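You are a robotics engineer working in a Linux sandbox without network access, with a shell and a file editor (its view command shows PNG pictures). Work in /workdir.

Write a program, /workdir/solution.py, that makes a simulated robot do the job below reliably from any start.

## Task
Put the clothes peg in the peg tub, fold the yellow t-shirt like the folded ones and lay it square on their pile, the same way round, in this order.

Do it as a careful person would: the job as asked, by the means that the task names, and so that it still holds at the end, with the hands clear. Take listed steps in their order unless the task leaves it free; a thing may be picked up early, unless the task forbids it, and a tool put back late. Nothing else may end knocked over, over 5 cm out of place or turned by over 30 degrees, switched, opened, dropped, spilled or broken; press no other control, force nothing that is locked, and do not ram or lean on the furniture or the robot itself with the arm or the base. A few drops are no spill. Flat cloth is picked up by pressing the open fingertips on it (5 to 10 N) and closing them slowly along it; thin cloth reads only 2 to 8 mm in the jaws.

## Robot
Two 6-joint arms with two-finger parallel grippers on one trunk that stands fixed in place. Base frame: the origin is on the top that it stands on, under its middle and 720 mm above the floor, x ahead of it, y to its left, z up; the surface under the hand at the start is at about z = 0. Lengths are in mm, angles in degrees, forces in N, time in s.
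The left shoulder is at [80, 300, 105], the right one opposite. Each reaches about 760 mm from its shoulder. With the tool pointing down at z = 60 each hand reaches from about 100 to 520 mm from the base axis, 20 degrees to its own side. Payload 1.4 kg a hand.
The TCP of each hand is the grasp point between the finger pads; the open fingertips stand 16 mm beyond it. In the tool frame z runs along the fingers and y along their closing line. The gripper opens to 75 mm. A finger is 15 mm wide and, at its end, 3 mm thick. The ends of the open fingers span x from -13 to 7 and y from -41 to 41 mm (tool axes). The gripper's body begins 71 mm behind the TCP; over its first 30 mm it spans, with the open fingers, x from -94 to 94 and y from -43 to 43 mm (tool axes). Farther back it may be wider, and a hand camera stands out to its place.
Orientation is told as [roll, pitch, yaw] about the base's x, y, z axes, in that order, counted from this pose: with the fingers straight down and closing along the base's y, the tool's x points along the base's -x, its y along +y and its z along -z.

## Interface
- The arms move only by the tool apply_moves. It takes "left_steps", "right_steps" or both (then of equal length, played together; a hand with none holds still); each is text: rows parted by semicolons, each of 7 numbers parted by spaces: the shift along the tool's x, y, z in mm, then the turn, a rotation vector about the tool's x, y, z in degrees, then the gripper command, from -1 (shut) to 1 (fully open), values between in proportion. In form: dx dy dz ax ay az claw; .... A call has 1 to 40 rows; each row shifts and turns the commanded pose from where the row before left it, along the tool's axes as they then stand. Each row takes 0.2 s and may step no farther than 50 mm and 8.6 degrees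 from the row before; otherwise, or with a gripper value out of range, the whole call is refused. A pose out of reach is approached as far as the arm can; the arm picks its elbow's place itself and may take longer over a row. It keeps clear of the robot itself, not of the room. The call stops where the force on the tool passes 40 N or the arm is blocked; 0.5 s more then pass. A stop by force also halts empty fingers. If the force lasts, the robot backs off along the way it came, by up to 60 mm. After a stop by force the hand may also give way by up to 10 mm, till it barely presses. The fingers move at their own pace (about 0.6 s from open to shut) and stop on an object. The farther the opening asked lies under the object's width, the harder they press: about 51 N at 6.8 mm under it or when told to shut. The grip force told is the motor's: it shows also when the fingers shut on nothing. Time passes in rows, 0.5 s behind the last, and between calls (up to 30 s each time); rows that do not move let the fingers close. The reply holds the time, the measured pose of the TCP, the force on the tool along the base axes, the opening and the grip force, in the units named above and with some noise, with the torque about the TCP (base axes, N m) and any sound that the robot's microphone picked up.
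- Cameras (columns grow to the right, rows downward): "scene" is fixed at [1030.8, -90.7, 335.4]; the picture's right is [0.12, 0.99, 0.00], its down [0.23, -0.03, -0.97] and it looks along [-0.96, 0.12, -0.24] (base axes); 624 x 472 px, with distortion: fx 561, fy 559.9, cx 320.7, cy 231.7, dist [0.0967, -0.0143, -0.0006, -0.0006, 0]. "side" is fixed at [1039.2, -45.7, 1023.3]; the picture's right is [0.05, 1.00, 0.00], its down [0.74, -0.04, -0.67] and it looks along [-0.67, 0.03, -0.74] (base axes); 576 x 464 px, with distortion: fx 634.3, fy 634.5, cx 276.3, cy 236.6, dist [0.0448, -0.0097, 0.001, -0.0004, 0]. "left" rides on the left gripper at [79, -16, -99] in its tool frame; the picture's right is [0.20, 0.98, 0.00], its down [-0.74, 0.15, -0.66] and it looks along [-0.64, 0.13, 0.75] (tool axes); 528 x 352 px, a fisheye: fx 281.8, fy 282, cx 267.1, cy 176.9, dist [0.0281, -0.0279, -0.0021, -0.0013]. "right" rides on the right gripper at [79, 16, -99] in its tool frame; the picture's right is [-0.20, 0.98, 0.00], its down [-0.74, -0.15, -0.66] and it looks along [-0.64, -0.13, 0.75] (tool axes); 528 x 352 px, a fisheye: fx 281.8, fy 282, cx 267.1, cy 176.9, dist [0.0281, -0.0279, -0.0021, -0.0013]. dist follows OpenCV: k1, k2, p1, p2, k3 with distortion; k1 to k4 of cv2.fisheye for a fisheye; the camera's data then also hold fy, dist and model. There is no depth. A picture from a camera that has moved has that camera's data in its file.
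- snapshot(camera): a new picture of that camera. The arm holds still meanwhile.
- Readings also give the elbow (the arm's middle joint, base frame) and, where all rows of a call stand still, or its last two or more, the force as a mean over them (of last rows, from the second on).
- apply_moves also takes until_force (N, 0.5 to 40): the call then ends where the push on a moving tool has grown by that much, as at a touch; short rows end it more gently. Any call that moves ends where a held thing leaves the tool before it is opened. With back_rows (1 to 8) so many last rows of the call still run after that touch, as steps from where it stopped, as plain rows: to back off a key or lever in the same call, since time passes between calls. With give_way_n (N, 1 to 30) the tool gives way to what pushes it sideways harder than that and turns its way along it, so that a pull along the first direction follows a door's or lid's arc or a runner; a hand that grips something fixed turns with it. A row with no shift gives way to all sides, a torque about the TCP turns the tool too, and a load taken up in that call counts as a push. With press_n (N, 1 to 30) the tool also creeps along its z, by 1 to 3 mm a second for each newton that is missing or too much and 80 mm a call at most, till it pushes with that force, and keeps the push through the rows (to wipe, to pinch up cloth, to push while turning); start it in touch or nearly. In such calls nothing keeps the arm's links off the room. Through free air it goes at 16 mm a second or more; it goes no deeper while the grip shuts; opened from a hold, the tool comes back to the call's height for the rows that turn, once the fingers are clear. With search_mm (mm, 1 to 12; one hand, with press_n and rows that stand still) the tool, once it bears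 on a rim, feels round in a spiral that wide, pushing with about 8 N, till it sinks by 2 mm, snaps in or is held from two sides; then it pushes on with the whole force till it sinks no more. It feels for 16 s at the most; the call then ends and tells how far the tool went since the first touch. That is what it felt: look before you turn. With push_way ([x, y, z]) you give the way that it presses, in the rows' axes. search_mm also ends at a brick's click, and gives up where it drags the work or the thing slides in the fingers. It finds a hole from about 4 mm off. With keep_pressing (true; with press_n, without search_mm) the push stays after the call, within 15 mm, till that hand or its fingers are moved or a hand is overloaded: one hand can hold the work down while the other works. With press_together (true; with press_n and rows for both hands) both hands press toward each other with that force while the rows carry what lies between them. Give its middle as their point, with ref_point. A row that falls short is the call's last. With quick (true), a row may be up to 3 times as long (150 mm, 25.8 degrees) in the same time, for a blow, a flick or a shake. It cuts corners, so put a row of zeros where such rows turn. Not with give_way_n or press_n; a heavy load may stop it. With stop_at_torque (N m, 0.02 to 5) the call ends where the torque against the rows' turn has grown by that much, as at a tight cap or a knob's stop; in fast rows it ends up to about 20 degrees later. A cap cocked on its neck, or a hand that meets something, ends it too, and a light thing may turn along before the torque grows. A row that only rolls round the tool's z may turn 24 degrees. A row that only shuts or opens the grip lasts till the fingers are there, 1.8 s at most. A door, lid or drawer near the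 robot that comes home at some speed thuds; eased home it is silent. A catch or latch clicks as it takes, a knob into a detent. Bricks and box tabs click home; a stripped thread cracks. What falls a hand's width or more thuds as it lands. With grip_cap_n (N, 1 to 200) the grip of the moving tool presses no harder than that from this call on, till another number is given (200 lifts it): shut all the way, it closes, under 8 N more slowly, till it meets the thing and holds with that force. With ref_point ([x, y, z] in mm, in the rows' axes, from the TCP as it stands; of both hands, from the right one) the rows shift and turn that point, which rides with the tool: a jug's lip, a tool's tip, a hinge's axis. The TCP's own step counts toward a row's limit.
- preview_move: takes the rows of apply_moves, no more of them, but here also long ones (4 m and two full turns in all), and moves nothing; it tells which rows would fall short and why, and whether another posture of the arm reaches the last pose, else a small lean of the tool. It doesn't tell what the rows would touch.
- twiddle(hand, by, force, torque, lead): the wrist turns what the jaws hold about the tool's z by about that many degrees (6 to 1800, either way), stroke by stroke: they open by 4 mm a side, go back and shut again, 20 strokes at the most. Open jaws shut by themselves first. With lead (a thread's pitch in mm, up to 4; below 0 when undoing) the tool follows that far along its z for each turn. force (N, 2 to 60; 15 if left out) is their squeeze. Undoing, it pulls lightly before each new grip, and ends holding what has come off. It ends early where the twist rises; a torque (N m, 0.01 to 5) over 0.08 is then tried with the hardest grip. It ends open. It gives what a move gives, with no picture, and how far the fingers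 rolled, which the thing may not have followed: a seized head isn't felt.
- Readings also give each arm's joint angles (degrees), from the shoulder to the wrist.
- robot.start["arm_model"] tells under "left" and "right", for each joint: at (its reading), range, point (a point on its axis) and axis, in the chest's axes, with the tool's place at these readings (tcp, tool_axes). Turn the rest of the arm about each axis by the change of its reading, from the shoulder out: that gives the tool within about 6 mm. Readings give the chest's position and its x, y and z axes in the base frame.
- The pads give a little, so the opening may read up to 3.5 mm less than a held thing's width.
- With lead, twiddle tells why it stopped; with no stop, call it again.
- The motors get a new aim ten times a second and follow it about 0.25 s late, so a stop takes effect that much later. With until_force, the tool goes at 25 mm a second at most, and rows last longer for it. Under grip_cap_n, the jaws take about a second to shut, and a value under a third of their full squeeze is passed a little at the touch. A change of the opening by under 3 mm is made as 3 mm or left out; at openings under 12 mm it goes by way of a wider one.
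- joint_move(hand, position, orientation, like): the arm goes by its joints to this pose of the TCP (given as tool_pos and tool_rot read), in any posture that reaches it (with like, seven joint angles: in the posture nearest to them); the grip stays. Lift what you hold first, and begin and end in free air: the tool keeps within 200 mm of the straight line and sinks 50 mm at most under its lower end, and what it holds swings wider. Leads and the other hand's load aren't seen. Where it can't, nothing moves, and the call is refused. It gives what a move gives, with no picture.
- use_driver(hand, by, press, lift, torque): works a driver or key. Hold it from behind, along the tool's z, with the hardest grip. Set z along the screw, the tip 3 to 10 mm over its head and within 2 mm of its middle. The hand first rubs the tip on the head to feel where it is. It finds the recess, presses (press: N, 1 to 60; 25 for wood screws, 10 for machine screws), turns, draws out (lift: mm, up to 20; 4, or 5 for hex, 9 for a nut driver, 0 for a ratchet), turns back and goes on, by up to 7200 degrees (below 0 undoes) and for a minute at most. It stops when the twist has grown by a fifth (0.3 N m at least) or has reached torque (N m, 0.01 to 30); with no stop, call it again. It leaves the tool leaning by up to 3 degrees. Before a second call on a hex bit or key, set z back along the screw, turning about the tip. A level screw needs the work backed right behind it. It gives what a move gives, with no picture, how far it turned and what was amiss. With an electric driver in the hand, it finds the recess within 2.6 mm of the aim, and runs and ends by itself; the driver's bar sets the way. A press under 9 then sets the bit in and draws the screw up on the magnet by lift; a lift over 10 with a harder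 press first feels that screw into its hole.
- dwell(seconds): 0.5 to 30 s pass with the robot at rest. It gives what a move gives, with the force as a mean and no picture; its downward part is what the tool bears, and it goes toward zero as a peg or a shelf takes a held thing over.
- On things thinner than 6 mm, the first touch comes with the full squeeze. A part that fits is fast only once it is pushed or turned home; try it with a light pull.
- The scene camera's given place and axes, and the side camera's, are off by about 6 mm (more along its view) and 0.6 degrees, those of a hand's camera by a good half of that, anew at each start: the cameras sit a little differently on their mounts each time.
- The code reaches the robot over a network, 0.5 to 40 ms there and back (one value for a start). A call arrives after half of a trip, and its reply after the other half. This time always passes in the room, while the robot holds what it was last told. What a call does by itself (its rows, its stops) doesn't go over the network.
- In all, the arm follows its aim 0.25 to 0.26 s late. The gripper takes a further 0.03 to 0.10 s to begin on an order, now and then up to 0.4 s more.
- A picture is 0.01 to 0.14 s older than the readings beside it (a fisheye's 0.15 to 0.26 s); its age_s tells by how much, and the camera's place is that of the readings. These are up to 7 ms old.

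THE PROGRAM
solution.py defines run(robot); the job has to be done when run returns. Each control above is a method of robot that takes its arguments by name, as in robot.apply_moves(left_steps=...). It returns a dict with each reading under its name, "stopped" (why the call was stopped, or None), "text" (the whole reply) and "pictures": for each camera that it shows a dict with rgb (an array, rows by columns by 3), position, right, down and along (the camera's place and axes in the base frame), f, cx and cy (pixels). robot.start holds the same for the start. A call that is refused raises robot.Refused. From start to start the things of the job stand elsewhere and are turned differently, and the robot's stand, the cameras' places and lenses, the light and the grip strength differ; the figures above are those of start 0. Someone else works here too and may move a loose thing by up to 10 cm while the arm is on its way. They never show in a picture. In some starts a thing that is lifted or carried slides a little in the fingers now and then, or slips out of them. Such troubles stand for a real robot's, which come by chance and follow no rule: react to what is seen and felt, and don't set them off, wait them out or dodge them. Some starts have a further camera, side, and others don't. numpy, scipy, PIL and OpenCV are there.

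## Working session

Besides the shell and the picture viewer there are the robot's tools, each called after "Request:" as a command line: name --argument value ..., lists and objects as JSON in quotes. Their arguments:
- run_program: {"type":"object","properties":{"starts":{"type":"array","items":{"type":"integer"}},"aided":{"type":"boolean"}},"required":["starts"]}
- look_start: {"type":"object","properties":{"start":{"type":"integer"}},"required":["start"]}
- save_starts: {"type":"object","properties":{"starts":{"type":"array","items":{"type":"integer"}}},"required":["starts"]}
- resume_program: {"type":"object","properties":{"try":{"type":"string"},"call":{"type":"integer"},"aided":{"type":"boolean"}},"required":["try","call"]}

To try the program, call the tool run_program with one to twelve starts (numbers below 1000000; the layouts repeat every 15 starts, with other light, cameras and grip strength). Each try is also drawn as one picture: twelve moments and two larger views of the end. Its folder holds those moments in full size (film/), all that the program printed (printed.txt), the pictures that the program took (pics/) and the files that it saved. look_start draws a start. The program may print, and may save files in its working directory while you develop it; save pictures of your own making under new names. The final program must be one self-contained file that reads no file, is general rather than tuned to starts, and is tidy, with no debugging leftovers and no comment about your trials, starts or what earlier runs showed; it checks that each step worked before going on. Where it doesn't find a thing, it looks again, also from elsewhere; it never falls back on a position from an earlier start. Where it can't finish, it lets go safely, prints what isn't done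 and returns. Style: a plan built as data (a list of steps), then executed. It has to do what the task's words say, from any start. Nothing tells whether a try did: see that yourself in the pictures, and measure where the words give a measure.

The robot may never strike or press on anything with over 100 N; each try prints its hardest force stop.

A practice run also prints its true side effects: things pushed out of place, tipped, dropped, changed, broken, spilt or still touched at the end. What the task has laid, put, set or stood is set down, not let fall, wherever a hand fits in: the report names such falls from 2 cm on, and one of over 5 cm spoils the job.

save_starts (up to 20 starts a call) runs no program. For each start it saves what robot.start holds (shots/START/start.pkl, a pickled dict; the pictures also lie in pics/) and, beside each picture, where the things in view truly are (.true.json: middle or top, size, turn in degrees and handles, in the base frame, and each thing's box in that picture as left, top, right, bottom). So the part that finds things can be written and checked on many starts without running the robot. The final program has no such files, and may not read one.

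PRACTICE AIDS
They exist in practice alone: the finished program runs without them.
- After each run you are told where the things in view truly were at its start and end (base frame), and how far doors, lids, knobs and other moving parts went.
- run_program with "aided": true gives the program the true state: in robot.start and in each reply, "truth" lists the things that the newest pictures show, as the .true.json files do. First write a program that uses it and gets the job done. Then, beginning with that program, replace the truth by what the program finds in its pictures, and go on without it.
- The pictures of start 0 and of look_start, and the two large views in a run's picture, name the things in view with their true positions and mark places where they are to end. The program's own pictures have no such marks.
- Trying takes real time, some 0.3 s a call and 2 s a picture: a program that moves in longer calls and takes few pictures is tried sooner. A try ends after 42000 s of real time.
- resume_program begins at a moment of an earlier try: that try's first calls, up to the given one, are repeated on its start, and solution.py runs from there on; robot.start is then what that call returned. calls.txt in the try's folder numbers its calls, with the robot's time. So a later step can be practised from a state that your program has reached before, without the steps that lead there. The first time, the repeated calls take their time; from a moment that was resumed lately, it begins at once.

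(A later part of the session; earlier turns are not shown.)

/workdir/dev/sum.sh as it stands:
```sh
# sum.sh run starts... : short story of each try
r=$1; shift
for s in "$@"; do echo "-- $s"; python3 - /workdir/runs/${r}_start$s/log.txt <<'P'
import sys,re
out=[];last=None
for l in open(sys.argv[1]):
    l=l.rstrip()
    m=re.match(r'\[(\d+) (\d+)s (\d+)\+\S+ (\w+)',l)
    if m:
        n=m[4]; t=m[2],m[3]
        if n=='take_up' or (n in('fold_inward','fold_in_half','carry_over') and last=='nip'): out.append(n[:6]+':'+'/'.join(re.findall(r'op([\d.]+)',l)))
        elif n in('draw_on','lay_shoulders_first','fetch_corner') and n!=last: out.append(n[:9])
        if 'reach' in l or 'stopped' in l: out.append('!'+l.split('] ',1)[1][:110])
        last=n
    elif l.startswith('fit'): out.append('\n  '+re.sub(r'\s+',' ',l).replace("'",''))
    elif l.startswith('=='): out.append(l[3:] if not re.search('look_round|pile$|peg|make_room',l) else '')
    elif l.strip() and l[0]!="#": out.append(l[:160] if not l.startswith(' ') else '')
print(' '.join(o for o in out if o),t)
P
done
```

```bash
cd /workdir; bash dev/sum.sh 049 $(ls runs | grep ^049 | sed 's/.*start//') | cut -c1-420
```

```text
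-- 150
spread_shirt 
  fit None face 1 hem None take_u:2.5 take_u:2.1 span 513 draw_on 
  fit ends face 1 hem ([434,91], -174, 308) take_u:3.8/2.9 span 310 draw_on neck 5.0deg 423 sd1.5 0 w [-182,280] foot -10 
  fit hem face 1 hem None take_u:2.3/3.4 span 498 draw_on 
  fit ends face 1 hem ([521,18], -171, 336) take_u:2.1/2.3 span 309 draw_on neck -5.8deg 466 sd1.1 0 w [-240,222] foot 4 
  fit hem face 1 hem None FAILED Traceback (most recent call last): SystemError: enough ('1735', '195')
-- 151
spread_shirt 
  fit None face 1 hem None take_u:2.2 take_u:3.8 span 504 draw_on 
  fit ends face -1 hem None take_u:2.5/1.8 span 581 draw_on 
  fit ends face 1 hem None take_u:2.2/2.2 span 328 span 312 draw_on 
  fit hem face -1 hem ([450,-33], 167, 339) take_u:3.0 fetch_cor take_u:3.5 take_u:2.5 span 429 take_u:2.5 span 522 draw_on 
  fit ends face 1 hem None FAILED Traceback (most recent call last): SystemError: enough ('2450', '236')
-- 152
spread_shirt 
  fit None face 1 hem None take_u:1.8 take_u:2.8 span 547 draw_on 
  fit ends face 1 hem ([332,207], -154, 286) take_u:3.0/2.5 span 324 draw_on neck 1.5deg 459 sd1.4 1 w [-214,222] foot 10 fold_sleeves neck 1.5deg 481 sd1.7 1 w [-216,216] foot 12 fold_i:3.5 neck 1.8deg 481 sd1.6 1 w [-217,113] foot 13 fold_i:3.0 fold_in_half neck 1.2deg 477 sd1.2 1 w [-99,116] foot 20 fold_i:4.2/3.0 variant 55 pack [282,2] 0 [220,219] out [-24,13] badge [19,-9] top 51.0 look corners [[-135,-51],[64,
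-- 153
spread_shirt 
  fit None face 1 hem None take_u:2.2 take_u:2.9 span 558 draw_on 
  fit ends face 1 hem None take_u:2.2/2.2 span 534 draw_on 
  fit ends face 1 hem ([486,18], 177, 340) take_u:2.4/2.2 span 331 draw_on neck -2.0deg 487 sd1.2 1 w [-214,208] foot -8 fold_sleeves neck -1.8deg 482 sd1.1 1 w [-214,207] foot -9 fold_i:3.6 neck -13.8deg 476 sd3.7 0 w [-214,109] foot -1 fold_i:3.8 fold_in_half neck -3.2deg 474 sd12.3 0 w [-101,108] foot -2 fold_i:3.8/4.1 variant 140 pack [275,-7] -1 [239,216] out [-30,4] badge [41,-2] top 46.0 look corners [[-68,134
-- 154
spread_shirt 
  fit None face 1 hem None take_u:2.9 take_u:2.9 span 490 draw_on 
  fit ends face -1 hem ([406,108], -170, 337) take_u:2.3/2.0 span 336 draw_on neck 3.8deg 461 sd1.1 1 w [-226,251] foot -11 fold_sleeves neck 3.5deg 483 sd1.3 1 w [-224,252] foot -10 fold_i:2.9 neck 3.5deg 482 sd1.3 1 w [-222,115] foot -9 fold_i:3.5 fold_in_half neck 3.8deg 478 sd2.2 1 w [-123,111] foot 1 fold_i:3.2/3.8 variant 55 pack [285,18] 4 [224,233] out [-18,5] badge [23,-10] top 47.0 look corners [[-36,-163],
-- 155
spread_shirt 
  fit None face 1 hem None take_u:2.7 take_u:2.0 span 538 draw_on 
  fit ends face -1 hem ([426,89], -169, 345) take_u:2.7/2.7 span 340 draw_on !draw_on left hand out of reach, approached as far as the arm can: row 1 (row 1: the arm would meet the robot's neck 2.8deg 434 sd1.9 0 w [-248,222] foot -14 
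  fit hem face 1 hem None take_u:2.7/2.7 span 490 draw_on 
  fit ends face 1 hem ([485,2], 175, 337) take_u:2.3/2.3 span 323 draw_on neck -1.0deg 477 sd1.1 1 w [-259,210] foot 3 fold_sleeves neck -1.0deg 484 sd1.0 1 w [-259,210] foot 2 fold_i:2.0 neck -1.0deg 480 sd1.0 1 w [-259,112] foot 12 fold_i:3.1 fold_in_half neck -1.5deg 477 sd0.8 1 w [-100,110] foot 19 fold_i:2.7/2.7 variant 140 pack [282,-9] 0 [225,223] out [-13,4] badge [22,-11] top 39.0 look corners [[-91,85],[-94
-- 157
spread_shirt 
  fit None face 1 hem None take_u:3.4 take_u:3.8 span 535 draw_on 
  fit ends face 1 hem ([395,-83], -174, 344) take_u:1.8/1.8 span 332 draw_on neck -2.0deg 472 sd2.4 1 w [-237,273] foot 40 fold_sleeves neck -2.0deg 483 sd2.4 1 w [-236,271] foot 41 fold_i:2.2 neck -1.8deg 478 sd2.4 1 w [-238,114] foot 43 fold_i:3.0 fold_in_half neck -1.8deg 481 sd2.0 1 w [-122,112] foot 51 fold_i:3.6/3.2 variant 140 pack [269,-63] -13 [197,243] out [-30,23] badge [15,21] top 45.0 look corners [[-72,
-- 159
spread_shirt 
  fit None face 1 hem None take_u:2.9 take_u:2.7 span 529 draw_on 
  fit ends face -1 hem ([443,63], -168, 345) take_u:2.2/1.8 span 335 draw_on neck -1.2deg 486 sd1.1 1 w [-212,268] foot -10 fold_sleeves neck -1.2deg 482 sd1.2 1 w [-211,268] foot -11 fold_i:3.0 neck -1.0deg 482 sd1.2 1 w [-213,102] foot -9 fold_i:3.5 fold_in_half neck -1.0deg 477 sd1.3 1 w [-112,99] foot -1 fold_i:3.0/2.9 variant 140 pack [281,-7] -1 [233,212] out [-12,3] badge [26,-1] top 38.0 !nip stopped in row 7
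-- 160
spread_shirt 
  fit None face 1 hem None take_u:2.7 take_u:2.3 span 518 draw_on 
  fit ends face -1 hem ([335,78], -170, 341) take_u:3.1/4.3 span 342 draw_on !draw_on right hand out of reach, approached as far as the arm can: row 1 (row 1: the arm would meet the robot' neck 6.5deg 356 sd3.7 0 w [-185,155] foot 41 
  fit hem face 1 hem ([324,-15], -180, 338) take_u:2.3/2.7 span 354 span 350 draw_on !draw_on right hand out of reach, approached as far as the arm can: row 1 (row 1: the arm would meet the robot' neck -6.8deg 411 sd5.3 0 w [-251,255] foot -7 
  fit hem face 1 hem None !nip stopped in row 5 (right hand): the force on the tool passed its limit at 40 N (the readings are from after RECOVER a move was cut short (stopped in row 5 (right hand): the force on the tool passed its limit at 40 N (the readings are from after the stop); the commande 
  fit None face 1 hem None FAILED Traceback (most recent call last): SystemError: enough ('1645', '172')
-- 162
spread_shirt 
  fit None face 1 hem None take_u:3.1 take_u:2.3 span 546 draw_on 
  fit ends face -1 hem ([472,28], -175, 329) take_u:2.5/1.9 span 334 draw_on !draw_on right hand out of reach, approached as far as the arm can: row 1 (row 1: the arm would meet the robot' neck 1.2deg 480 sd1.0 1 w [-216,243] foot 0 fold_sleeves neck 1.0deg 482 sd1.1 1 w [-214,244] foot 0 fold_i:3.1 neck 1.2deg 483 sd1.2 1 w [-216,107] foot 3 fold_i:3.8 fold_in_half neck 0.5deg 476 sd1.1 1 w [-132,107] foot 14 fold_i
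-- 163
FAILED Traceback (most recent call last): <run_path>.Trouble: the clothes peg isn't in the tub ('128', '59')
-- 164
spread_shirt 
  fit None face 1 hem None take_u:2.6 take_u:4.2 span 536 draw_on 
  fit ends face -1 hem ([397,-169], -180, 318) take_u:1.4/1.6 !stretch stopped in row 3 (right hand): the held thing left the tool; the commanded pose is now the measured on RECOVER a move was cut short (stopped in row 3 (right hand): the held thing left the tool; the commanded pose is now the measured one) 
  fit None face -1 hem None take_u:3.0 take_u:2.2 span 516 draw_on 
  fit ends face -1 hem ([369,-212], 168, 348) take_u:2.9/1.0 span 336 draw_on !draw_on right hand out of reach, approached as far as the arm can: row 1 (row 1: the arm would meet the robot' RECOVER a move was cut short (out of reach) 
  fit None face 1 hem None FAILED Traceback (most recent call last): SystemError: enough ('2225', '205')
```

```bash
cd /workdir/dev; cp -r src old/src7; cat off.py; cat t_find.py | head -40; cat top.py; cat pick.py; grep -h '^#' ../runs/049_start153/log.txt | cut -c1-700
```

```text
import glob,pickle,sys,os
exec(''.join(open(f).read() for f in sorted(glob.glob('/workdir/dev/src/*.py'))))
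def load(run):
    d=pickle.load(open(f'/workdir/runs/{run}/rec.pkl','rb')); pics=[]
    for s in d['pics']:
        p=Picture.__new__(Picture); p.__dict__=s; pics.append(p)
    return pics
def ortho(pics,x0=40,x1=640,y0=-340,y1=340,z=3,res=1.0,marks=True,each=False):
    X,Y=np.meshgrid(np.arange(x0,x1,res),np.arange(y0,y1,res),indexing='ij'); P=np.dstack([X,Y,np.full(X.shape,z)])
    out=np.zeros((*X.shape,3),np.uint8); best=np.full(X.shape,1e9)
    for p in pics:
        px=np.float32(p.project(P)); s=cv2.remap(np.float32(p.free),px,None,cv2.INTER_LINEAR)>.99
        d=np.linalg.norm(P-p.position,axis=-1); d=d*d/(p.position[2]-z); s&=d<best; best[s]=d[s]
        out[s]=cv2.remap(p.rgb,px,None,cv2.INTER_CUBIC)[s]
    im=out[...,::-1].copy(); c=lambda q:(int((q[1]-y0)/res),int((q[0]-x0)/res))
    for x in range(0,701,100):
        for y in range(-700,801,100): cv2.circle(im,c((x,y)),2,(255,255,255) if x!=300 and y else (0,0,0),-1)
    t=getattr(pics[-1],'truth',{}).get('yellow t-shirt')
    if t and marks:
        for i,q in enumerate(t['own_corners']+[t['neck']]): cv2.circle(im,c(q),3,(0,0,255),-1); cv2.putText(im,str(i),c(q),0,.5,(0,0,255))
    return im
def groups_of(p):
    G=[]
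    for q in p:
        if G and q.call==G[-1][-1].call+1: G[-1].append(q)
        else: G.append([q])
    return G
def boxes(run): return {k:Box(**v) for k,v in pickle.load(open(f'/workdir/runs/{run}/rec.pkl','rb'))['boxes'].items()}
I=lambda v:np.round(v).astype(int).tolist()
def draw(im,pts,x0,y0,res,col,closed=True): cv2.polylines(im,[np.int32(np.c_[(pts[:,1]-y0)/res,(pts[:,0]-x0)/res])],closed,col,1)
def arms_of(run):
    st=pickle.load(open(sorted(glob.glob(f'/workdir/runs/{run}/state_*'))[0],'rb')); A={h:Arm(st['start']['arm_model'][h],np.array(st['start']['chest position'])) for h in HANDS}
    for h in HANDS: A[h].errors=st['errors'][h]
    return A
exec(open('/workdir/dev/off.py').read())
import time
for s in [30,31,32,33,34,35,36,37,38,39,40,44]:
    p=load(f'035_start{s}'); T={}
    for q in p: T.update(q.truth)
    t0=time.time(); tb=find_table(p); t1=time.time(); pg=find_peg(p,tb); tu=find_tub(p,tb); pl=find_pile(p,tb,62.)
    d=lambda b,t,per:f"{np.round(b.middle-t['centre'][:2]).astype(int)} {wrap(b.heading-t['yaw'],per):.0f}° {b.size.round().astype(int)}" if b else None
    c=tb.corners()
    print(s,f'table {tb.heading} {c[1].round()} {c[2].round()}','| peg',d(pg,T['clothes peg'],180),'| tub',d(tu,T['peg tub'],90),'| pile',d(pl,T['folded yellow t-shirt2'],90),f'{t1-t0:.1f} {time.time()-t1:.1f}')
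# top.py run... : last-but-one hand picture laid out in the frame of the top slab
exec(open('/workdir/dev/off.py').read())
def topview(run,k=-2,z=85):
    P=load(run); p=P[k]; s=p.truth.get('folded yellow t-shirt2'); b=Box(np.array(s['centre'][:2]),s['yaw']-90,np.array([244,215.]))
    g=b.point(*np.meshgrid(np.r_[-175:175.],np.r_[-175:175.],indexing='ij')); im=cv2.remap(p.rgb,np.float32(p.project(np.dstack([g,np.full(g.shape[:2],z)]))),None,cv2.INTER_CUBIC)[...,::-1].copy()
    cv2.rectangle(im,(175-107,175-122),(175+107,175+122),(0,0,255),1); cv2.putText(im,run[:3]+run[9:],(5,18),0,.6,(255,255,255),2); return im
if __name__=='__main__':
    ims=[topview(os.path.basename(glob.glob(f'/workdir/runs/{r}*')[0])) for r in sys.argv[1:]]
    while len(ims)%4: ims.append(ims[0]*0)
    cv2.imwrite('/workdir/view/b.png',np.vstack([np.hstack(ims[i:i+4]) for i in range(0,len(ims),4)]))
# pick.py run start:index ... : orthos of the index-th overlook ; env X window, R res, C columns
exec(open('/workdir/dev/off.py').read())
run=sys.argv[1]; ims=[]; res=float(os.environ.get('R',1.4)); C=int(os.environ.get('C',3))
X=[int(v) for v in os.environ.get('X','30,600,-300,340').split(',')]
for a in sys.argv[2:]:
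    s,*ks=a.split(':'); d=f'{run}_start{s}'; P=load(d)
    G=[g for g in groups_of(P)[int(os.environ.get('SKIP',8)):] if len(g)==2 and {p.hand for p in g}=={'left','right'}]
    for k in ks:
        if not -len(G)<=int(k)<len(G): continue
        im=ortho(G[int(k)],*X,res=res,z=float(os.environ.get('Z',3))); cv2.putText(im,f'{s}:{k}',(5,18),0,.6,(255,255,255),2); ims.append(im)
while len(ims)%C: ims.append(ims[0]*0)
cv2.imwrite('/workdir/view/a.png',np.vstack([np.hstack(ims[i:i+C]) for i in range(0,len(ims),C)]))
#end {'centre': [231.0, 537.0, 75.0], 'corners': [[145.0, 671.0, 75.0], [123.0, 427.0, 55.0], [336.0, 440.0, 79.0], [322.0, 638.0, 83.0]], 'top_z': 107.0, 'own_corners': [[146.0, 467.0, 75.0], [142.0, 562.0, 67.0], [219.0, 573.0, 68.0], [267.0, 431.0, 63.0]], 'lies_open': 0.29, 'neck': [119.0, 549.0, 69.0]}
# folded yellow t-shirt0 {'centre': [200.0, 538.0, 10.0], 'size': [215.0, 244.0, 21.0], 'yaw': 83.0, 'tilt': 0, 'foot_top_z': [-2.0, 22.0]}
# folded yellow t-shirt1 {'centre': [194.0, 530.0, 31.0], 'size': [215.0, 244.0, 21.0], 'yaw': 86.0, 'tilt': 0, 'foot_top_z': [19.0, 43.0]}
# folded yellow t-shirt2 {'centre': [188.0, 546.0, 52.0], 'size': [215.0, 244.0, 21.0], 'yaw': 89.0, 'tilt': 0, 'foot_top_z': [41.0, 62.0]}
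```

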